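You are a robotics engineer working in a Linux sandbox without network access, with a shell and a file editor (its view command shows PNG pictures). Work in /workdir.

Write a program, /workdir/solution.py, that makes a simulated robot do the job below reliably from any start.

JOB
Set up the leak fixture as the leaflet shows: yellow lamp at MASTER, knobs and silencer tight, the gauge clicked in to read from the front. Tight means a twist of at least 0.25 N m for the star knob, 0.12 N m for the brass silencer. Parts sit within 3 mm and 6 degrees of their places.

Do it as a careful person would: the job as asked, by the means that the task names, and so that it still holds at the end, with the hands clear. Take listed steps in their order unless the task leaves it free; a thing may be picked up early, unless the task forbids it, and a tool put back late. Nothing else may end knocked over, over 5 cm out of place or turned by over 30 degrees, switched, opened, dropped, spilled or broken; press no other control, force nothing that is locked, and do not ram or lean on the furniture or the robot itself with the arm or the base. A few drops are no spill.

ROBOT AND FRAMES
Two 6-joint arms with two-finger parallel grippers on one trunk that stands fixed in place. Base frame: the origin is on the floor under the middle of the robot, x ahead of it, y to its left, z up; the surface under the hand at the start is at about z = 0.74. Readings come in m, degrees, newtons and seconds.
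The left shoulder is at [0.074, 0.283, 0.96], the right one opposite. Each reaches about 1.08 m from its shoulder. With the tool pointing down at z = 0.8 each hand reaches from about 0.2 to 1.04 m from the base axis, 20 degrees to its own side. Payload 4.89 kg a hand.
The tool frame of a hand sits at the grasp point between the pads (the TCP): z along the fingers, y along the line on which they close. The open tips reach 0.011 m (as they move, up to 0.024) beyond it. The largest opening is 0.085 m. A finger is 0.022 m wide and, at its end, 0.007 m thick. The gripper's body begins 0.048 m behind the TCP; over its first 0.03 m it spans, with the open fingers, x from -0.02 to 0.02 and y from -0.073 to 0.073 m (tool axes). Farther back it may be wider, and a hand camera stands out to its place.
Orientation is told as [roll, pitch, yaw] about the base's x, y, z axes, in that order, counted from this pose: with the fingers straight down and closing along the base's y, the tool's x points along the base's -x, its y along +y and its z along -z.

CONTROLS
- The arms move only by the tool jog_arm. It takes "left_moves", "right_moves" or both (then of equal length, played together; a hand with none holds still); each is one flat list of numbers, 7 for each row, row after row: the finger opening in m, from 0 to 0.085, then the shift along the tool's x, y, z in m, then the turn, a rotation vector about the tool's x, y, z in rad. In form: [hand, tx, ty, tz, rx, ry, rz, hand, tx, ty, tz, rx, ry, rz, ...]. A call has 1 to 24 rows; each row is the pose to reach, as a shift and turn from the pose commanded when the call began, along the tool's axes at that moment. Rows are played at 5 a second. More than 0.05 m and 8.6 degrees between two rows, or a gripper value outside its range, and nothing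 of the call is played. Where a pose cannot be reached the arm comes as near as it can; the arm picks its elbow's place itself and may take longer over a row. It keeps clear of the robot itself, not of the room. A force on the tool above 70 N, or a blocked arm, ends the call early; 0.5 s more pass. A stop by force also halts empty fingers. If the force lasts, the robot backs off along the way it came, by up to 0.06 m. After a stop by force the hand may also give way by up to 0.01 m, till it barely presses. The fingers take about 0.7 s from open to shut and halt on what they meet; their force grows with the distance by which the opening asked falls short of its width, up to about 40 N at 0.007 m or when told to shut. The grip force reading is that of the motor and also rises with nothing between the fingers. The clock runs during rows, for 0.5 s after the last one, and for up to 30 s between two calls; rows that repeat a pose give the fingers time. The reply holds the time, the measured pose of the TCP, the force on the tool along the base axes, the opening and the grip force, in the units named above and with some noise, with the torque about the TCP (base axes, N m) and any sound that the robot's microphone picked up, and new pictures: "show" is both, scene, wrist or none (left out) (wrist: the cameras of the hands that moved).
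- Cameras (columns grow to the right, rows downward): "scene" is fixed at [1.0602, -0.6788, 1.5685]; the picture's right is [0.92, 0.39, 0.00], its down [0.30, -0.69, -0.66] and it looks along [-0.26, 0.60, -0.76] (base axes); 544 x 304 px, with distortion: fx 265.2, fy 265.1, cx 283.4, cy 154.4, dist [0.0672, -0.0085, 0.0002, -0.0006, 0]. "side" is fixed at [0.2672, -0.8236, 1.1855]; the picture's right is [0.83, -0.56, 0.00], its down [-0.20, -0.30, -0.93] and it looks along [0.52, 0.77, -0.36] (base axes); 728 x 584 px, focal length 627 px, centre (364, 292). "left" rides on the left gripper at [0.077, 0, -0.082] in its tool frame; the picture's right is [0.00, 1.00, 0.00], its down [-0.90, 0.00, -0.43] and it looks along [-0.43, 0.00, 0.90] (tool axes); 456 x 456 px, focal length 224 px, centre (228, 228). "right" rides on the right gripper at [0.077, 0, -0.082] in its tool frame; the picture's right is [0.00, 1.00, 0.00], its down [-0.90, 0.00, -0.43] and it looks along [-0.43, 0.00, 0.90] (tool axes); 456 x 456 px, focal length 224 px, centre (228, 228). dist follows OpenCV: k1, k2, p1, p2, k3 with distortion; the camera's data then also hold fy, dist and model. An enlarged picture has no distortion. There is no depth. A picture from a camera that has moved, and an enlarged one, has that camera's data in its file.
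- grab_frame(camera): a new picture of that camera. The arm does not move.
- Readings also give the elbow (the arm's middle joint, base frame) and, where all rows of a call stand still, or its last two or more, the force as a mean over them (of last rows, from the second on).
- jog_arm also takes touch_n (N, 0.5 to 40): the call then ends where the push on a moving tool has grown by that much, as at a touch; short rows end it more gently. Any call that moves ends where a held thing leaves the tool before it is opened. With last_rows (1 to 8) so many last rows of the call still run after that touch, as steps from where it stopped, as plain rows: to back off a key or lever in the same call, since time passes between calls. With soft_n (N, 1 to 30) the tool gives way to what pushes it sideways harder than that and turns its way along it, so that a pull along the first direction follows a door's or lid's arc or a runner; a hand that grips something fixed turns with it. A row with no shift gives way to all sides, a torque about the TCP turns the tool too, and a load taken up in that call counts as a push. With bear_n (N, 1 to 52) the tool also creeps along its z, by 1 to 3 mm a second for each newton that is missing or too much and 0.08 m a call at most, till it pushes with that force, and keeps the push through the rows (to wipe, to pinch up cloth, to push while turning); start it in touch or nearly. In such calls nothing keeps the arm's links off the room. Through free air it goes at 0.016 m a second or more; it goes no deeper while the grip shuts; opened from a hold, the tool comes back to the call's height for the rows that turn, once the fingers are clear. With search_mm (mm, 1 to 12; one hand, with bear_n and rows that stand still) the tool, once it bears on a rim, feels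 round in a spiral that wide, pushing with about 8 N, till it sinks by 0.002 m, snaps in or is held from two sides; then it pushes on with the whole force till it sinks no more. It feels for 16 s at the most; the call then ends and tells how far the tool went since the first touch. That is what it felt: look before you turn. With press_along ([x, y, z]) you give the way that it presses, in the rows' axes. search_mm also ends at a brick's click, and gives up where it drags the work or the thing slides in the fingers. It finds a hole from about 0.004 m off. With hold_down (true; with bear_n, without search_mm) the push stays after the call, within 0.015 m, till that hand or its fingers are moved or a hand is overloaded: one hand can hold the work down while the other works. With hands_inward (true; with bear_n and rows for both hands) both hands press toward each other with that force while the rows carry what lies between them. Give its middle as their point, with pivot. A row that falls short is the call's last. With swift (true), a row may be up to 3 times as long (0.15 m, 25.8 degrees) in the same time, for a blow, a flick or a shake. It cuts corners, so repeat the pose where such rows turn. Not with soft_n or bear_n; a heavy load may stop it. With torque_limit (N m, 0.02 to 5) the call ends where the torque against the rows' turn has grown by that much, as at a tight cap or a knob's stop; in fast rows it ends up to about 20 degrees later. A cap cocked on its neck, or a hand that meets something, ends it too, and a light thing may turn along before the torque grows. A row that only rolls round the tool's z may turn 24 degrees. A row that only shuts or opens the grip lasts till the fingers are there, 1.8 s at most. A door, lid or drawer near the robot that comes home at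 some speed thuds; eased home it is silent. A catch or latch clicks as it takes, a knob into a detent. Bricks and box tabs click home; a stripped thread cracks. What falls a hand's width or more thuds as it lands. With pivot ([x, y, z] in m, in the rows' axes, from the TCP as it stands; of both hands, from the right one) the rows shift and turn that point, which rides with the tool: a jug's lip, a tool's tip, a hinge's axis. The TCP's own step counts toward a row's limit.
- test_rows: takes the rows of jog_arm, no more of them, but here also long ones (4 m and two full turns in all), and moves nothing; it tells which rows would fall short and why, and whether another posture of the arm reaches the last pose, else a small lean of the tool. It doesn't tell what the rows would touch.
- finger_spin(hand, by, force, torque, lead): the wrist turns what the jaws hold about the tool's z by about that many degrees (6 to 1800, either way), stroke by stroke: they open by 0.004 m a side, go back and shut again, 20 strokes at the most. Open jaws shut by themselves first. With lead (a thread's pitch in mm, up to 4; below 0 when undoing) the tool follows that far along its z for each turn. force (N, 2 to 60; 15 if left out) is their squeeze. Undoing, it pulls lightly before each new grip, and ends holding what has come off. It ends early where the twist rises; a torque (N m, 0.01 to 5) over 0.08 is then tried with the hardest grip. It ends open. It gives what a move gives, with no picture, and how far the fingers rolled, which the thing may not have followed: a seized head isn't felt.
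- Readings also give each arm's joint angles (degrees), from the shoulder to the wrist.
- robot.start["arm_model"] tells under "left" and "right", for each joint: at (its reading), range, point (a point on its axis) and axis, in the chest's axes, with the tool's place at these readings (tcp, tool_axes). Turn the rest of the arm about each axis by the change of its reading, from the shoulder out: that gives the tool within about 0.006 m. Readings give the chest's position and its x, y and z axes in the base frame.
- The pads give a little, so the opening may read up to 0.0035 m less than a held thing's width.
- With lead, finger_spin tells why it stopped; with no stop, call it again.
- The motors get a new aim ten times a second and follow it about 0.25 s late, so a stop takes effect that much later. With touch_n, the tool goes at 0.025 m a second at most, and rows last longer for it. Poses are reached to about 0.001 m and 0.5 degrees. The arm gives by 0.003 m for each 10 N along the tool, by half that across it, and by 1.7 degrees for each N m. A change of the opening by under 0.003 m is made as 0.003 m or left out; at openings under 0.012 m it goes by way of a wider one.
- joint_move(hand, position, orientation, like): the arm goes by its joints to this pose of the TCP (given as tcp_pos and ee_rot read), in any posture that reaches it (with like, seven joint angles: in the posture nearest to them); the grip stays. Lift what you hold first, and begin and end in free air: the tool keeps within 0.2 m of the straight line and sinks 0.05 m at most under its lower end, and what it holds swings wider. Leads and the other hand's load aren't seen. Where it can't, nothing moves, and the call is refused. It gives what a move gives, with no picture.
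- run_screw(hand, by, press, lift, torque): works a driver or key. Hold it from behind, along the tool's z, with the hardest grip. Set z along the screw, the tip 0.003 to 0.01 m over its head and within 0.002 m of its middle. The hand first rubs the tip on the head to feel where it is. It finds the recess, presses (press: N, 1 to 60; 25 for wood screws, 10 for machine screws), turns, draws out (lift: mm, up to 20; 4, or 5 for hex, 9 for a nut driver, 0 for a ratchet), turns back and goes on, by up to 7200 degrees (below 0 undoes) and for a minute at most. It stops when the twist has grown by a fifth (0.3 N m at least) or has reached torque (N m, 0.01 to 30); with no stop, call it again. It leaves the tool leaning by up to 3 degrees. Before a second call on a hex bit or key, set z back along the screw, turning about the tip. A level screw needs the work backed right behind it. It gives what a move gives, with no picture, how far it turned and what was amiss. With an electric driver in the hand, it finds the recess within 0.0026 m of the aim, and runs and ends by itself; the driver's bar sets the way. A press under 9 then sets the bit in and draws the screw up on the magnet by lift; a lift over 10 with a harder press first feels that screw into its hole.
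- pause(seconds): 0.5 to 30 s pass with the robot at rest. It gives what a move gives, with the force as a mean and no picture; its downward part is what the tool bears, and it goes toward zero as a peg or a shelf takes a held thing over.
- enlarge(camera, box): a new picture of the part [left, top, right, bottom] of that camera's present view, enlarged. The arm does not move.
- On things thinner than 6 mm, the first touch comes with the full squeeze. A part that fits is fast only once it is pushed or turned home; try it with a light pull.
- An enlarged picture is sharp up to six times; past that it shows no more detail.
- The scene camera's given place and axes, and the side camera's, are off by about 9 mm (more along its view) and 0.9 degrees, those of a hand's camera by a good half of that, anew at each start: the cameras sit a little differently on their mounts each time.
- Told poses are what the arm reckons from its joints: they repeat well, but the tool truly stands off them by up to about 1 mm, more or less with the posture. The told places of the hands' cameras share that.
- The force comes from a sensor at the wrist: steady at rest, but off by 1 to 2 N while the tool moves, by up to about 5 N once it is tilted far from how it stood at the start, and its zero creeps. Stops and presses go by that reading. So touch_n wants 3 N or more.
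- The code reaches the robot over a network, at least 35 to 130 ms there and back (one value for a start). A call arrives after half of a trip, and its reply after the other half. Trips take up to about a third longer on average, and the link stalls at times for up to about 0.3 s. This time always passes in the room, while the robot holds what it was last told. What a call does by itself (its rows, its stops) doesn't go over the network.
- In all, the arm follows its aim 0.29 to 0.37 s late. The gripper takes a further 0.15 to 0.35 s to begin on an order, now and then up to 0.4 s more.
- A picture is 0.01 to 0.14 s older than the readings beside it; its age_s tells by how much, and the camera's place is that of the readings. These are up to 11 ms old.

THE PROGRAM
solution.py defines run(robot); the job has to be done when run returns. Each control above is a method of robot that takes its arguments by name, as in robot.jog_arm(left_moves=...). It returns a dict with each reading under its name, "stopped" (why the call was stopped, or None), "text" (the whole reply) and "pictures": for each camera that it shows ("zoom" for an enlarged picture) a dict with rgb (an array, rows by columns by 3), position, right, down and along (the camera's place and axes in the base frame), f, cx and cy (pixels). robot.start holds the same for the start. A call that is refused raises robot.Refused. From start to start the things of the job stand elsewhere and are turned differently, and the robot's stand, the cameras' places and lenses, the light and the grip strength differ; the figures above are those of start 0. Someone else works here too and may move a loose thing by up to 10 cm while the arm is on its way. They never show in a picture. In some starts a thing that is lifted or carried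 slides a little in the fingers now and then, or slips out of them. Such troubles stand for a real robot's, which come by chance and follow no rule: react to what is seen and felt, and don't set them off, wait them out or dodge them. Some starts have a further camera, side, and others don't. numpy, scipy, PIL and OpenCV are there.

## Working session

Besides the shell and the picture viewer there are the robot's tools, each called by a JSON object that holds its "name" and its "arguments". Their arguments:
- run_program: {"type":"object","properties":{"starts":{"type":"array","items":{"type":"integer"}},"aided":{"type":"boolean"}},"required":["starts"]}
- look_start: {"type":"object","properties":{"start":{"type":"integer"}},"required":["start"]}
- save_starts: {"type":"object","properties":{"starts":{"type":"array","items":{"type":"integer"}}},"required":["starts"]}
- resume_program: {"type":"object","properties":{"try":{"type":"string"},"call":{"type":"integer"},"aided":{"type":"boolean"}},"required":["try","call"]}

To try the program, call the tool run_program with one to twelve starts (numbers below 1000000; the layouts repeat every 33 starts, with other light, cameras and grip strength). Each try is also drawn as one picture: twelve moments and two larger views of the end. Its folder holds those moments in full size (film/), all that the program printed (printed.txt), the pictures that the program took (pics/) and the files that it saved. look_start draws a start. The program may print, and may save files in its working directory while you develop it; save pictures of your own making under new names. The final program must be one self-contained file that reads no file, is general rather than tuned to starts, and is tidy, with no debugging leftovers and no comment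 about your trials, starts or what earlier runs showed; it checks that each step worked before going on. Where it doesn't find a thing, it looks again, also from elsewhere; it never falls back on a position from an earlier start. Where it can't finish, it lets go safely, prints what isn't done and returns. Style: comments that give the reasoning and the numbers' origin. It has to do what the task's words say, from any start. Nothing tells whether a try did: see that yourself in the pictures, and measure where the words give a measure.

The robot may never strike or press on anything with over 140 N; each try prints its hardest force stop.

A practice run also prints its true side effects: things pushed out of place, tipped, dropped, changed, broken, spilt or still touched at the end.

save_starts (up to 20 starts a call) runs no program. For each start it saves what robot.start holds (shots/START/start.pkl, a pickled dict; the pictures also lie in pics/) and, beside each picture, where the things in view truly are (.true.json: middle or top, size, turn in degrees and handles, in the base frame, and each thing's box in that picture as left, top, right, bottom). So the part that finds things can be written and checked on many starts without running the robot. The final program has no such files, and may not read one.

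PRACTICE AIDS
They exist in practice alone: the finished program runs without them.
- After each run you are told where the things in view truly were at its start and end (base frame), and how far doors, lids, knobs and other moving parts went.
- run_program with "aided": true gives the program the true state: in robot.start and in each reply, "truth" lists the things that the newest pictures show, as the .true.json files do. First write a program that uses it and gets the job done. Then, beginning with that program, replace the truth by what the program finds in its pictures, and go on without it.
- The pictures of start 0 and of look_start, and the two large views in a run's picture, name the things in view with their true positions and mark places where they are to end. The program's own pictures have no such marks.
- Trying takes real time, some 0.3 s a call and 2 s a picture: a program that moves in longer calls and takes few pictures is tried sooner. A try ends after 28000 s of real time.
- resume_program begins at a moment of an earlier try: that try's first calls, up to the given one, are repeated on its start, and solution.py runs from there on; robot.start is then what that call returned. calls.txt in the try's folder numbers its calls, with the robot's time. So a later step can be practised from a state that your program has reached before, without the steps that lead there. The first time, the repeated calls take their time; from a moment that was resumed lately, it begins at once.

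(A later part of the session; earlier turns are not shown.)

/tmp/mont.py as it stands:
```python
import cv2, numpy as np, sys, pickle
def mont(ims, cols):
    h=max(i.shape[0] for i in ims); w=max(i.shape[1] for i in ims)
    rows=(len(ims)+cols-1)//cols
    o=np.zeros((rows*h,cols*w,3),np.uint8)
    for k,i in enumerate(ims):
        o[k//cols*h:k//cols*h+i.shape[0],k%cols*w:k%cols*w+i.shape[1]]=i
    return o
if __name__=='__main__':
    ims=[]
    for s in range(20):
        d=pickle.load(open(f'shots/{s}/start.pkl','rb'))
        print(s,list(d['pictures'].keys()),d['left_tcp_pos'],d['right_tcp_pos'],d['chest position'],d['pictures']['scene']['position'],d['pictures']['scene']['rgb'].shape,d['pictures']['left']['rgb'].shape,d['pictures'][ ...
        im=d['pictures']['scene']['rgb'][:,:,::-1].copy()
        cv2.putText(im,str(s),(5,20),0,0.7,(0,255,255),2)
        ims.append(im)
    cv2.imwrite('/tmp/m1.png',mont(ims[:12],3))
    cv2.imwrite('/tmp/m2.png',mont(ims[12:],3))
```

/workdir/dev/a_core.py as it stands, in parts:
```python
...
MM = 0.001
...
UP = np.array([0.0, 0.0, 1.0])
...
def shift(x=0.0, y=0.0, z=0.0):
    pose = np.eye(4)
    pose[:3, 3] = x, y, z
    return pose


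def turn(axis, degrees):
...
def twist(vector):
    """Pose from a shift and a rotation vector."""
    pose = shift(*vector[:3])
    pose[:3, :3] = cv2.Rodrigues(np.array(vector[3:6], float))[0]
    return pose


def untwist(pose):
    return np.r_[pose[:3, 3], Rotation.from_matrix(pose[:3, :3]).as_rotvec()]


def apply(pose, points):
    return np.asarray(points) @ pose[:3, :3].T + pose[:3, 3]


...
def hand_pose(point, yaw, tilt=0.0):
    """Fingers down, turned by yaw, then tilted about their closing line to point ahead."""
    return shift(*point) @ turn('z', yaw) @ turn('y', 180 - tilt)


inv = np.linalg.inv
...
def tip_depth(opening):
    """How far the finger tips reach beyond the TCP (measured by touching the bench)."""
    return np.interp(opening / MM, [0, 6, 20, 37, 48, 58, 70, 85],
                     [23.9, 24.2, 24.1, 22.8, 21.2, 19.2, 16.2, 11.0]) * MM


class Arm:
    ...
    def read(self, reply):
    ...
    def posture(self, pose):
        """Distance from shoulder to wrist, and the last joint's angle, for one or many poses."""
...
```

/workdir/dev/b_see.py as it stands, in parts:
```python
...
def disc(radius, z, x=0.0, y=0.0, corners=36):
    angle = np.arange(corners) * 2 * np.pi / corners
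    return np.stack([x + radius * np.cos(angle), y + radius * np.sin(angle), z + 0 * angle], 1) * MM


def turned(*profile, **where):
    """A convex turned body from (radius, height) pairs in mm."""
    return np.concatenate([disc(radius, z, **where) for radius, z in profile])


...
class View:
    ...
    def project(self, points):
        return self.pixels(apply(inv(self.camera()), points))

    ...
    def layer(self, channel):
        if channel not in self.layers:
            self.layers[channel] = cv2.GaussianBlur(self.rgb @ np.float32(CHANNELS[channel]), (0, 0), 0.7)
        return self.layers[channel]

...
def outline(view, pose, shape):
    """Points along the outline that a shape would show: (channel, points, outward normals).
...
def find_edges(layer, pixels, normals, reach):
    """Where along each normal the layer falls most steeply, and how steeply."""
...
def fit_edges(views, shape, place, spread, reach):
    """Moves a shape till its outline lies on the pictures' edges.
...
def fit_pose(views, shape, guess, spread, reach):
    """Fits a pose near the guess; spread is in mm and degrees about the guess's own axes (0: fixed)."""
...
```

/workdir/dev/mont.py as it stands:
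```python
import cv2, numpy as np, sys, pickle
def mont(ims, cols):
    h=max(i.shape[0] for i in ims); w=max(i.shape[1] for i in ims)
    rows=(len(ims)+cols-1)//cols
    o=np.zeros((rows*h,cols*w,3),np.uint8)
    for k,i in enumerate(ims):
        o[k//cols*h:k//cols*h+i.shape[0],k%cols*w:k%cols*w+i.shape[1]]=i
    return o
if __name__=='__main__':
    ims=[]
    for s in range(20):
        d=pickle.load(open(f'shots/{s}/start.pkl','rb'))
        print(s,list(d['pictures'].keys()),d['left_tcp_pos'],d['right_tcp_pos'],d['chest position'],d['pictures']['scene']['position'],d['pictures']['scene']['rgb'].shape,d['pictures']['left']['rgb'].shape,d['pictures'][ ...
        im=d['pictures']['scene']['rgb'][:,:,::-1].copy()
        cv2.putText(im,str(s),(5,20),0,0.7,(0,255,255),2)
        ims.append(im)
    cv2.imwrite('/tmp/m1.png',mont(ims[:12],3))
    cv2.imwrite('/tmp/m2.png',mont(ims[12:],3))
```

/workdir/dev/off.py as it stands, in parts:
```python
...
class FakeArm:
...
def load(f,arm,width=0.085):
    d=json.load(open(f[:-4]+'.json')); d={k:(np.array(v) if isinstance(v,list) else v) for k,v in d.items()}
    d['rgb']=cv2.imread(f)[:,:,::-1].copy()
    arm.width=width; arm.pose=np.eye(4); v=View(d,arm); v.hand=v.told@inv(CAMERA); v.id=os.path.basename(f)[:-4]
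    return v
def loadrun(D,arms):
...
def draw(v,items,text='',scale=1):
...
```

```bash
cd /workdir/dev; cat > t6.py <<'EOF'
from off import *
np.set_printoptions(suppress=True,linewidth=200)
a=Arm.__new__(Arm); a.base=np.array([.06,-.42,.96]); a.sign=-1
def hold(width,floor,mid,tilt,x=0,y=0):
    tip=floor+11*abs(np.sin(np.radians(tilt)))
    d=(mid-tip)/np.cos(np.radians(tilt))
    return hand_pose(np.array([x,y,mid])*MM,0,tilt)@shift(z=d*MM-tip_depth(width*MM))
for px,py in ((.89,0),(.94,0),(.94,-.05),(.99,0)):
  print(px,py)
  for off in (0,-30,-60,-85):
    print(off,[ (t,int(1000*a.posture(shift(px,py,.815+.024)@turn('z',90)@hold(28,1,8,t,x=off))[0]),int(1000*a.posture(shift(px,py,.815+.024)@turn('z',-90)@hold(28,1,8,-t,x=-off))[1]/1000)) for t in (0,15,25,35,45,55)])
EOF
python3 t6.py; python3 - <<'EOF'
import pickle
s=pickle.load(open('/workdir/shots/3/start.pkl','rb'))
print(s['arm_model']['right'], s['chest position'])
EOF
```

```text
0.89 0
0 [(0, 833, -108), (15, 802, -104), (25, 784, -102), (35, 768, -101), (45, 754, -99), (55, 744, -97)]
-30 [(0, 820, -106), (15, 791, -103), (25, 774, -100), (35, 759, -98), (45, 746, -96), (55, 737, -94)]
-60 [(0, 807, -104), (15, 781, -101), (25, 765, -98), (35, 751, -96), (45, 740, -93), (55, 732, -90)]
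-85 [(0, 798, -103), (15, 773, -99), (25, 758, -96), (35, 746, -94), (45, 735, -91), (55, 728, -87)]
0.94 0
0 [(0, 877, -107), (15, 849, -104), (25, 831, -102), (35, 816, -100), (45, 803, -98), (55, 793, -97)]
-30 [(0, 865, -105), (15, 838, -102), (25, 822, -100), (35, 807, -98), (45, 795, -96), (55, 787, -94)]
-60 [(0, 853, -104), (15, 828, -100), (25, 813, -98), (35, 800, -95), (45, 789, -93), (55, 781, -90)]
-85 [(0, 844, -102), (15, 821, -98), (25, 807, -96), (35, 795, -93), (45, 785, -91), (55, 778, -87)]
0.94 -0.05
0 [(0, 857, -104), (15, 831, -101), (25, 816, -98), (35, 802, -96), (45, 791, -94), (55, 783, -91)]
-30 [(0, 846, -102), (15, 822, -99), (25, 808, -96), (35, 796, -94), (45, 786, -91), (55, 779, -88)]
-60 [(0, 836, -101), (15, 814, -97), (25, 801, -94), (35, 790, -91), (45, 781, -88), (55, 776, -84)]
-85 [(0, 828, -99), (15, 808, -95), (25, 796, -92), (35, 786, -89), (45, 779, -86), (55, 774, -82)]
0.99 0
0 [(0, 923, -106), (15, 895, -103), (25, 878, -101), (35, 864, -99), (45, 851, -98), (55, 842, -96)]
-30 [(0, 911, -105), (15, 885, -101), (25, 869, -99), (35, 856, -97), (45, 845, -95), (55, 836, -93)]
-60 [(0, 900, -103), (15, 876, -99), (25, 861, -97), (35, 849, -95), (45, 839, -93), (55, 831, -90)]
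-85 [(0, 891, -102), (15, 869, -98), (25, 855, -96), (35, 844, -93), (45, 835, -91), (55, 828, -87)]
{'at': [15.61, 15.14, 0.0, 88.72, 103.85, 90.01, 15.64], 'range': [[-170.0, 170.0], [-95.0, 112.0], [0.0, 0.0], [2.0, 164.0], [-66.0, 273.0], [-170.0, 170.0], [-175.0, 175.0]], 'point': [[0.06, -0.42, 0.0], [0.0229, -0.2871, 0.0], [0.0229, -0.2871, 0.0], [0.165, -0.3834, 0.4102], [0.5316, -0.281, 0.3163], [0.4974, -0.1586, 0.3163], [0.5937, -0.1317, 0.2163]], 'axis': [[0.0, 0.0, 1.0], [-0.2691, 0.9631, 0.0], [0.0, 0.0, 0.0], [-0.2691, 0.9631, 0.0], [0.2691, -0.9631, 0.0], [-0.9631, -0.2691, 0.0001], [-0.0001, -0.0001, -1.0]], 'slides': [False, False, False, False, False, False, False], 'tcp': [0.5937, -0.1318, 0.0743], 'tool_axes': [[-1.0, 0.0005, 0.0001], [0.0005, 1.0, -0.0001], [-0.0001, -0.0001, -1.0]]} [0.0, -0.0, 0.96]
```

```bash
cd /workdir/dev; cat > t7.py <<'EOF'
from off import *
from scipy.optimize import minimize
np.set_printoptions(suppress=True,linewidth=200)
M0={'right':np.array([0.06,-3.1,4.65,-3.56,8.94,-0.45])*MM,'left':np.array([-4.12,-8.04,7.02,-1.17,0.31,-3.15])*MM}
A={s:FakeArm(s,M0[s]) for s in M0}
def L(run,i,s,w=.085): return load(glob.glob(f'../runs/{run}_start0/pics/{i:03d}_*.png')[0],A[s],w)
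def resid(v,P,shape):
    r=[]
    for ch,pts,N in outline(v,P,shape):
        px=v.project(apply(P,pts)); o,st=find_edges(v.layer(ch),px,N,2.5*v.zoom); g=st>max(2.5,.25*np.percentile(st,80))
        r.append(o[g]/v.zoom)
    return np.concatenate(r)
def tune(name,make,x0,items,spread):
    x=np.array(x0,float)
    for it in range(3):
        Ps=[fit_pose([v],make(x),P,spread,.004)[0] for v,P in items]
        f=lambda x:np.mean(np.concatenate([np.log1p((resid(v,P,make(x))/.3)**2) for (v,_),P in zip(items,Ps)]))+.003*np.sum((x-x0)**2)
        x=minimize(f,x,method='Powell',options=dict(maxiter=2,xtol=.05,ftol=.003)).x
    out=[fit_pose([v],make(x),P,spread,.004) for v,P in items]
    print(name,np.round(x,2),[round(s,2) for _,s in out],[np.round(untwist(inv(P)@Q)[:3]*1000,1) for (v,P),(Q,s) in zip(items,out)])
    return [draw(v,[(Q,make(x))]) for (v,P),(Q,s) in zip(items,out)]
V4=loadrun('../runs/004_start0',A)
ims=[]
def ring(x,count=18):
    a,b,c=x
    section=[(a,c),(a+c,0),(b-c,0),(b,c),(b,5-c),(b-c,5),(a+c,5),(a,5-c)]
    cuts=np.stack([disc(radius,z,corners=2*count) for radius,z in section],1)
    return [('red',[np.concatenate([cuts[(2*k+j)%(2*count)] for j in range(3)]) for k in range(count)])]
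w=sys.argv[1]
if 'r' in w: ims+=tune('ring',ring,[24.5,29.7,1],[(V4[35],shift(.62,-.272,.752)),(V4[37],shift(.62,-.272,.752)),(L('010',92,'right'),shift(.654,-.356,.752))],(3,3,0,0,0,0))
def knob(x):
    R,r,core,ch,z0=x
    return [('red',[turned((r,z0),(r,24-ch),(r-ch,24),x=a,y=b,corners=16) for a,b,_ in disc(R-r,0,corners=6)/MM]+[turned((core,z0),(core,24-ch),(core-ch,24))])]
if 'k' in w: ims+=tune('knob',knob,[20,5,16.2,2,10],[(L('011',216,'right'),shift(.927,-.342,.74)@turn('z',15)),(V4[40],shift(.927,-.342,.74)@turn('z',15)),(V4[42],shift(.927,-.342,.74)@turn('z',15)),(L('011',243,'right',.0545),shift(.8902,-.1623,.829)@turn('z',11))],(3,3,0,0,0,5))
def nest(x):
    R,z0,z1,r,z2=x
    return [('warm',[turned((R,z0),(R,z1)),turned((r,z1),(r,z2-1),(r-1,z2))])]
if 'n' in w: ims+=tune('nest',nest,[29,6,18,24,29.5],[(V4[i],shift(.688,.089,.74)) for i in(50,53)],(3,3,0,0,0,0))
def lamp(x):
    R,z1,c,l,lz=x
    return [('warm',[turned((R,0),(R,z1-c),(R-c,z1))]),('pale',[disc(l,lz)])]
if 'l' in w: ims+=tune('lamp',lamp,[18.5,24,1,14,24],[(V4[i],shift(.791,-.125,.74)) for i in(30,33)]+[(L('010',113,'right'),shift(.791,-.125,.74))],(3,3,0,0,0,0))
def sil(x):
    t,z1,h,z2,c0,c1=x
    return [('warm',[turned((t,0),(t,z1)),turned((h,z1),(h,z2),corners=6),turned((c0,z2),(c1,37),(c1-1,38))])]
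G=shift(.910,.185,.751)@turn('z',162)@turn('y',90)@shift(z=-.019)
if 's' in w:
  for ph in (0,30):
    ims+=tune('sil',sil,[6.5,7,11.5,17,8.5,5.5],[(L('012',i,'left'),G@turn('z',ph)) for i in(294,297)],(2,2,2,5,0,15))
cv2.imwrite('/tmp/a.png',mont(ims,4))
EOF
time python3 t7.py rknls
```

```text
ring [24.26 29.52  0.78] [np.float64(0.88), np.float64(0.81), np.float64(0.92)] [array([ 0.2, -0.6,  0. ]), array([-0. , -0.4,  0. ]), array([ 0.5, -0.5,  0. ])]
knob [19.78  5.81 16.29  2.62 10.71] [np.float64(0.85), np.float64(0.81), np.float64(0.75), np.float64(0.7)] [array([-0.3, -0.1,  0. ]), array([-0.5, -0. ,  0. ]), array([-0.3, -0.3,  0. ]), array([0.3, 0.2, 0. ])]
nest [29.13  6.33 18.43 23.64 29.58] [np.float64(1.0), np.float64(1.0)] [array([ 0.4, -1.5,  0. ]), array([ 0.3, -1.5,  0. ])]
lamp [18.53 23.78  0.89 13.77 23.24] [np.float64(0.99), np.float64(0.69), np.float64(0.98)] [array([-0.2, -0.5,  0. ]), array([ 0.7, -0.4,  0. ]), array([-0.2, -0.4,  0. ])]
sil [ 6.33  5.19 11.55 17.07  8.98  6.  ] [np.float64(0.92), np.float64(0.82)] [array([ 2.2,  0.6, -1.8]), array([ 2.9,  2. , -0.7])]
sil [ 6.3   5.4  11.41 17.21  8.64  5.83] [np.float64(0.84), np.float64(0.77)] [array([-1.3,  1.8,  0.9]), array([-2.3,  0.7,  0.7])]
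real	0m16.952s
user	0m14.540s
sys	0m0.380s
```

View /tmp/a.png

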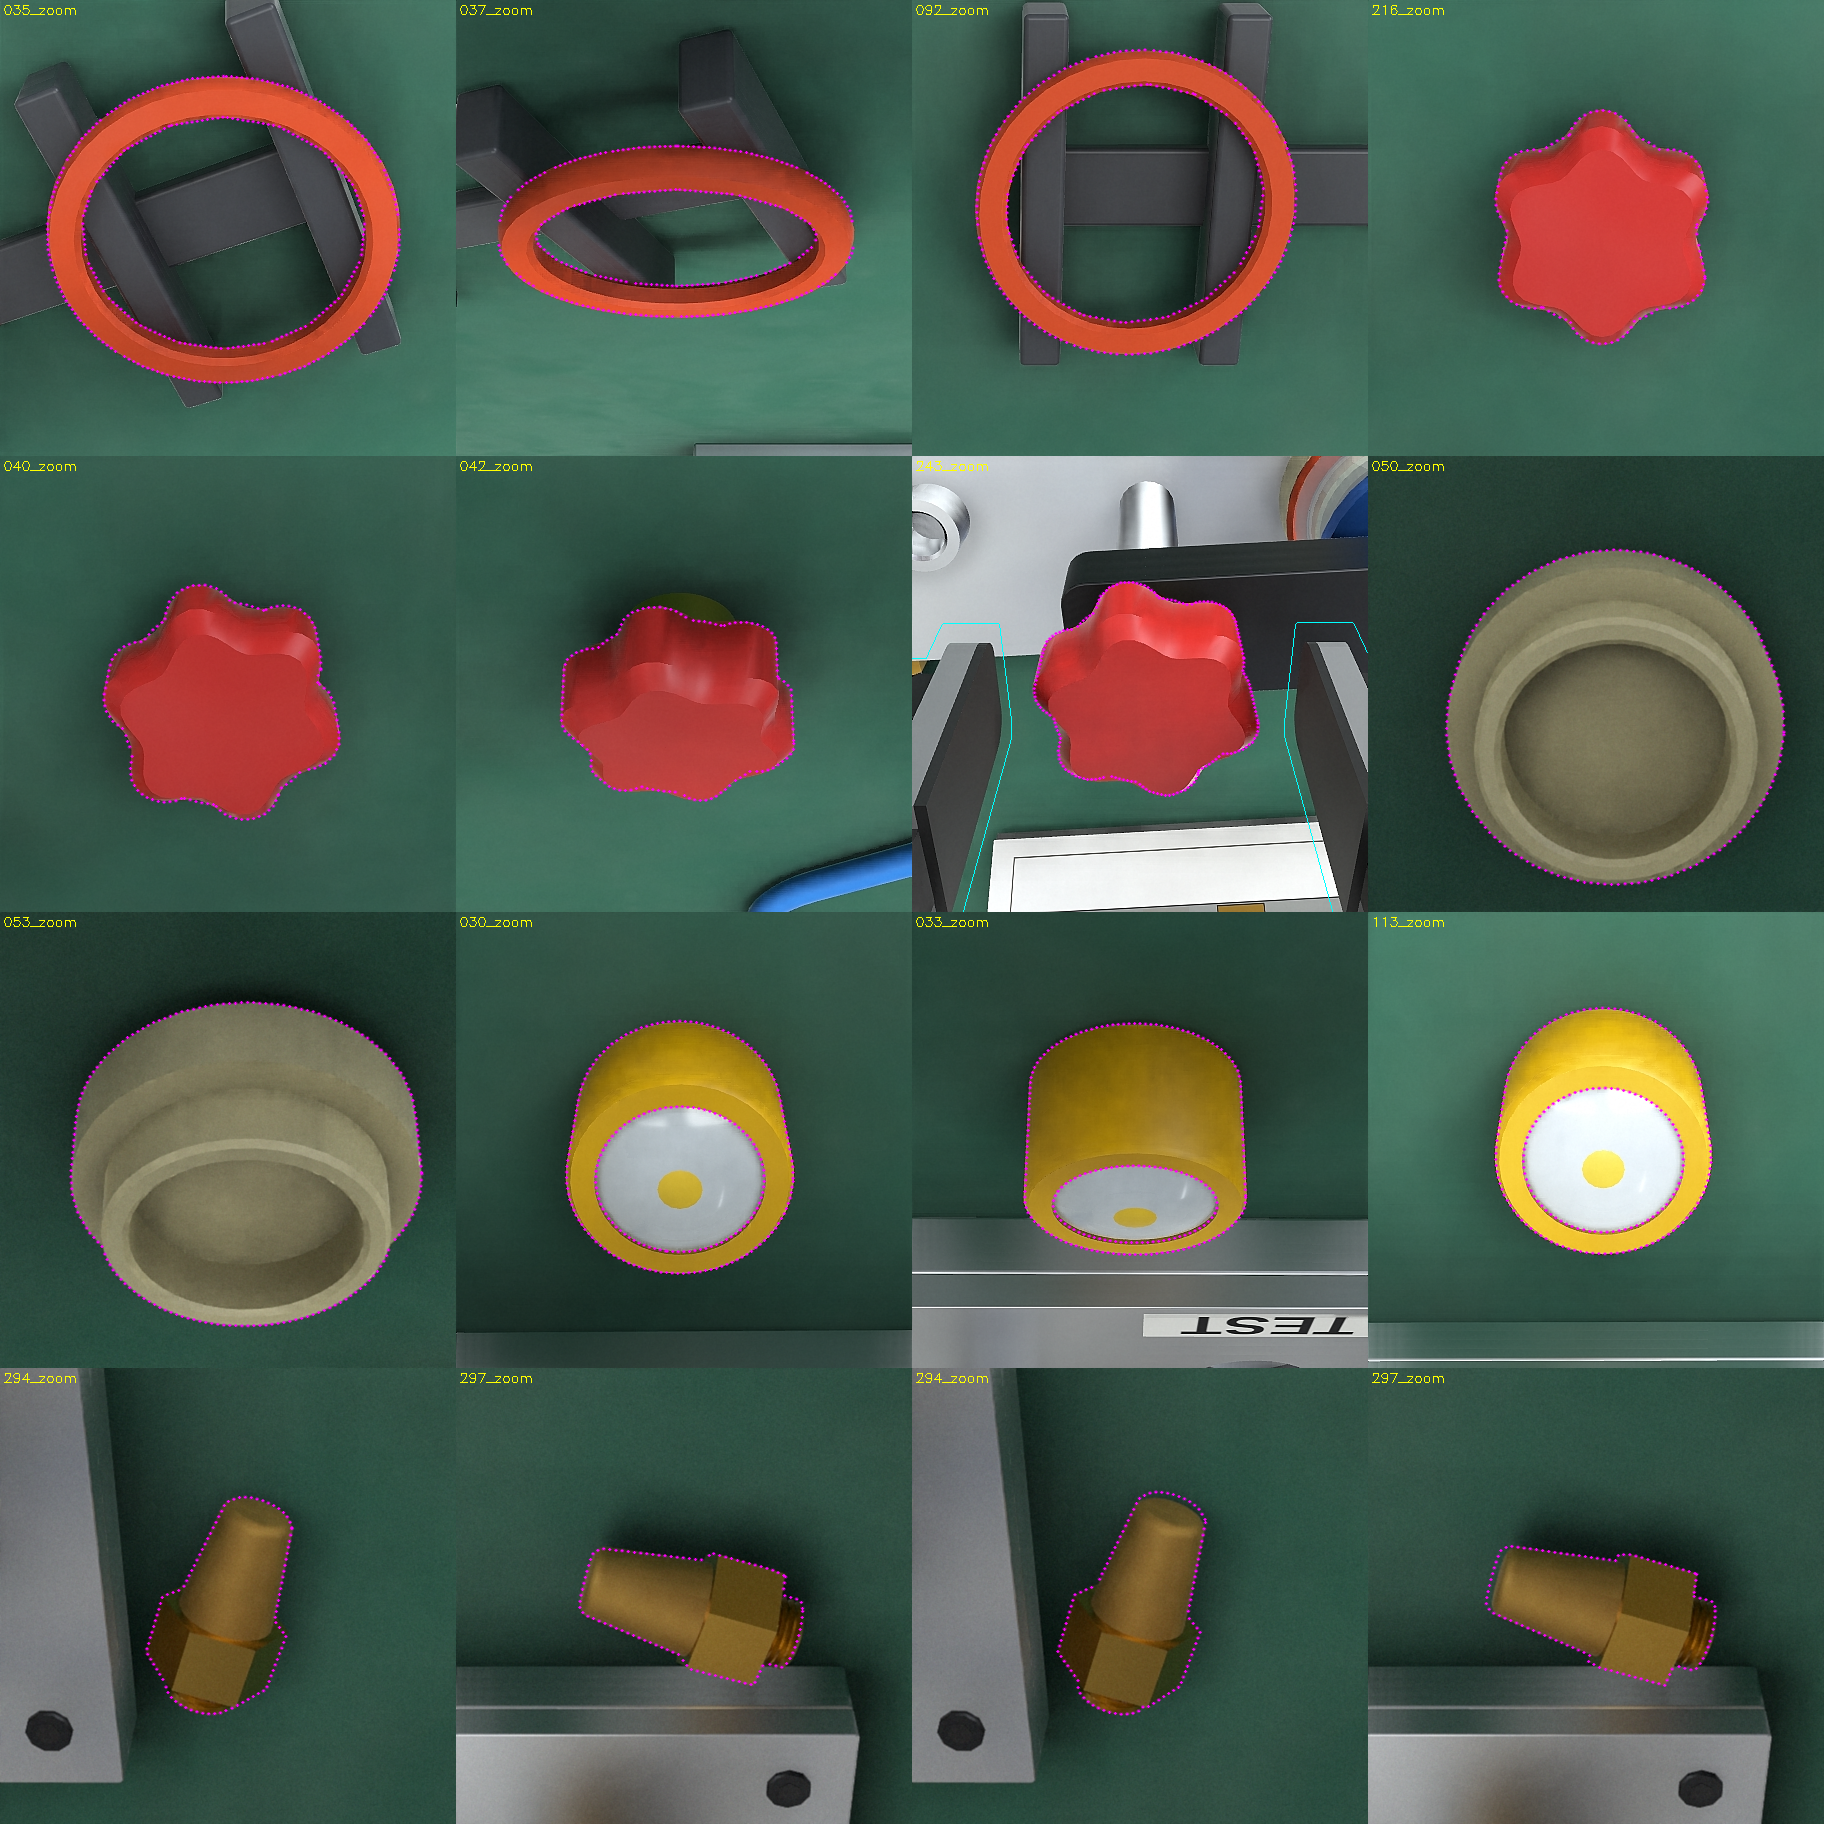

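```bash
cd /workdir/dev; cat > t8.py <<'EOF'
sys_argv=__import__('sys').argv; sys_argv[1:]=['-']
src=open('t7.py').read().replace("cv2.imwrite('/tmp/a.png',mont(ims,4))","")
exec(src)
V=[L('012',i,'left') for i in(294,297)]
for ph in (0,30):
  x0=x=np.array([6.5,6,12.3,17,9,6])
  P=G@turn('z',ph)
  for it in range(4):
    B=P.copy()
    def place(q): return shift(q[0],q[1],0)@B@shift(z=.019)@twist([0,0,0,*(B[:3,:3].T@UP*q[2]+[0,0,q[3]])])@shift(z=-.019)
    q,sh=fit_edges(V,sil(x),place,[.002,.002,.05,.2],.003); P=place(q)
    f=lambda x:np.mean(np.concatenate([np.log1p((resid(v,P,sil(x))/.3)**2) for v in V]))+.003*np.sum((x-x0)**2)
    x=minimize(f,x,method='Powell',options=dict(maxiter=2,xtol=.05,ftol=.003)).x
  print(np.round(x,2),sh,f(x),apply(P,[0,0,.019]),np.round(P[:3,:3],2))
  ims+=[draw(v,[(P,sil(x))]) for v in V]
cv2.imwrite('/tmp/a.png',mont(ims,4))
EOF
python3 t8.py
```

```text
[ 6.08  6.52 13.22 15.6   8.9   6.04] 0.5942028985507246 0.6767763374564606 [0.91034412 0.18420998 0.751     ] [[ 0.03 -0.31 -0.95]
 [ 0.1  -0.94  0.32]
 [-0.99 -0.11 -0.  ]]
[ 5.94  5.78 11.57 17.42  8.74  6.  ] 0.8535353535353535 0.3206869778425679 [0.9102715  0.18423545 0.751     ] [[-0.16 -0.27 -0.95]
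 [-0.47 -0.83  0.31]
 [-0.87  0.49  0.  ]]
```

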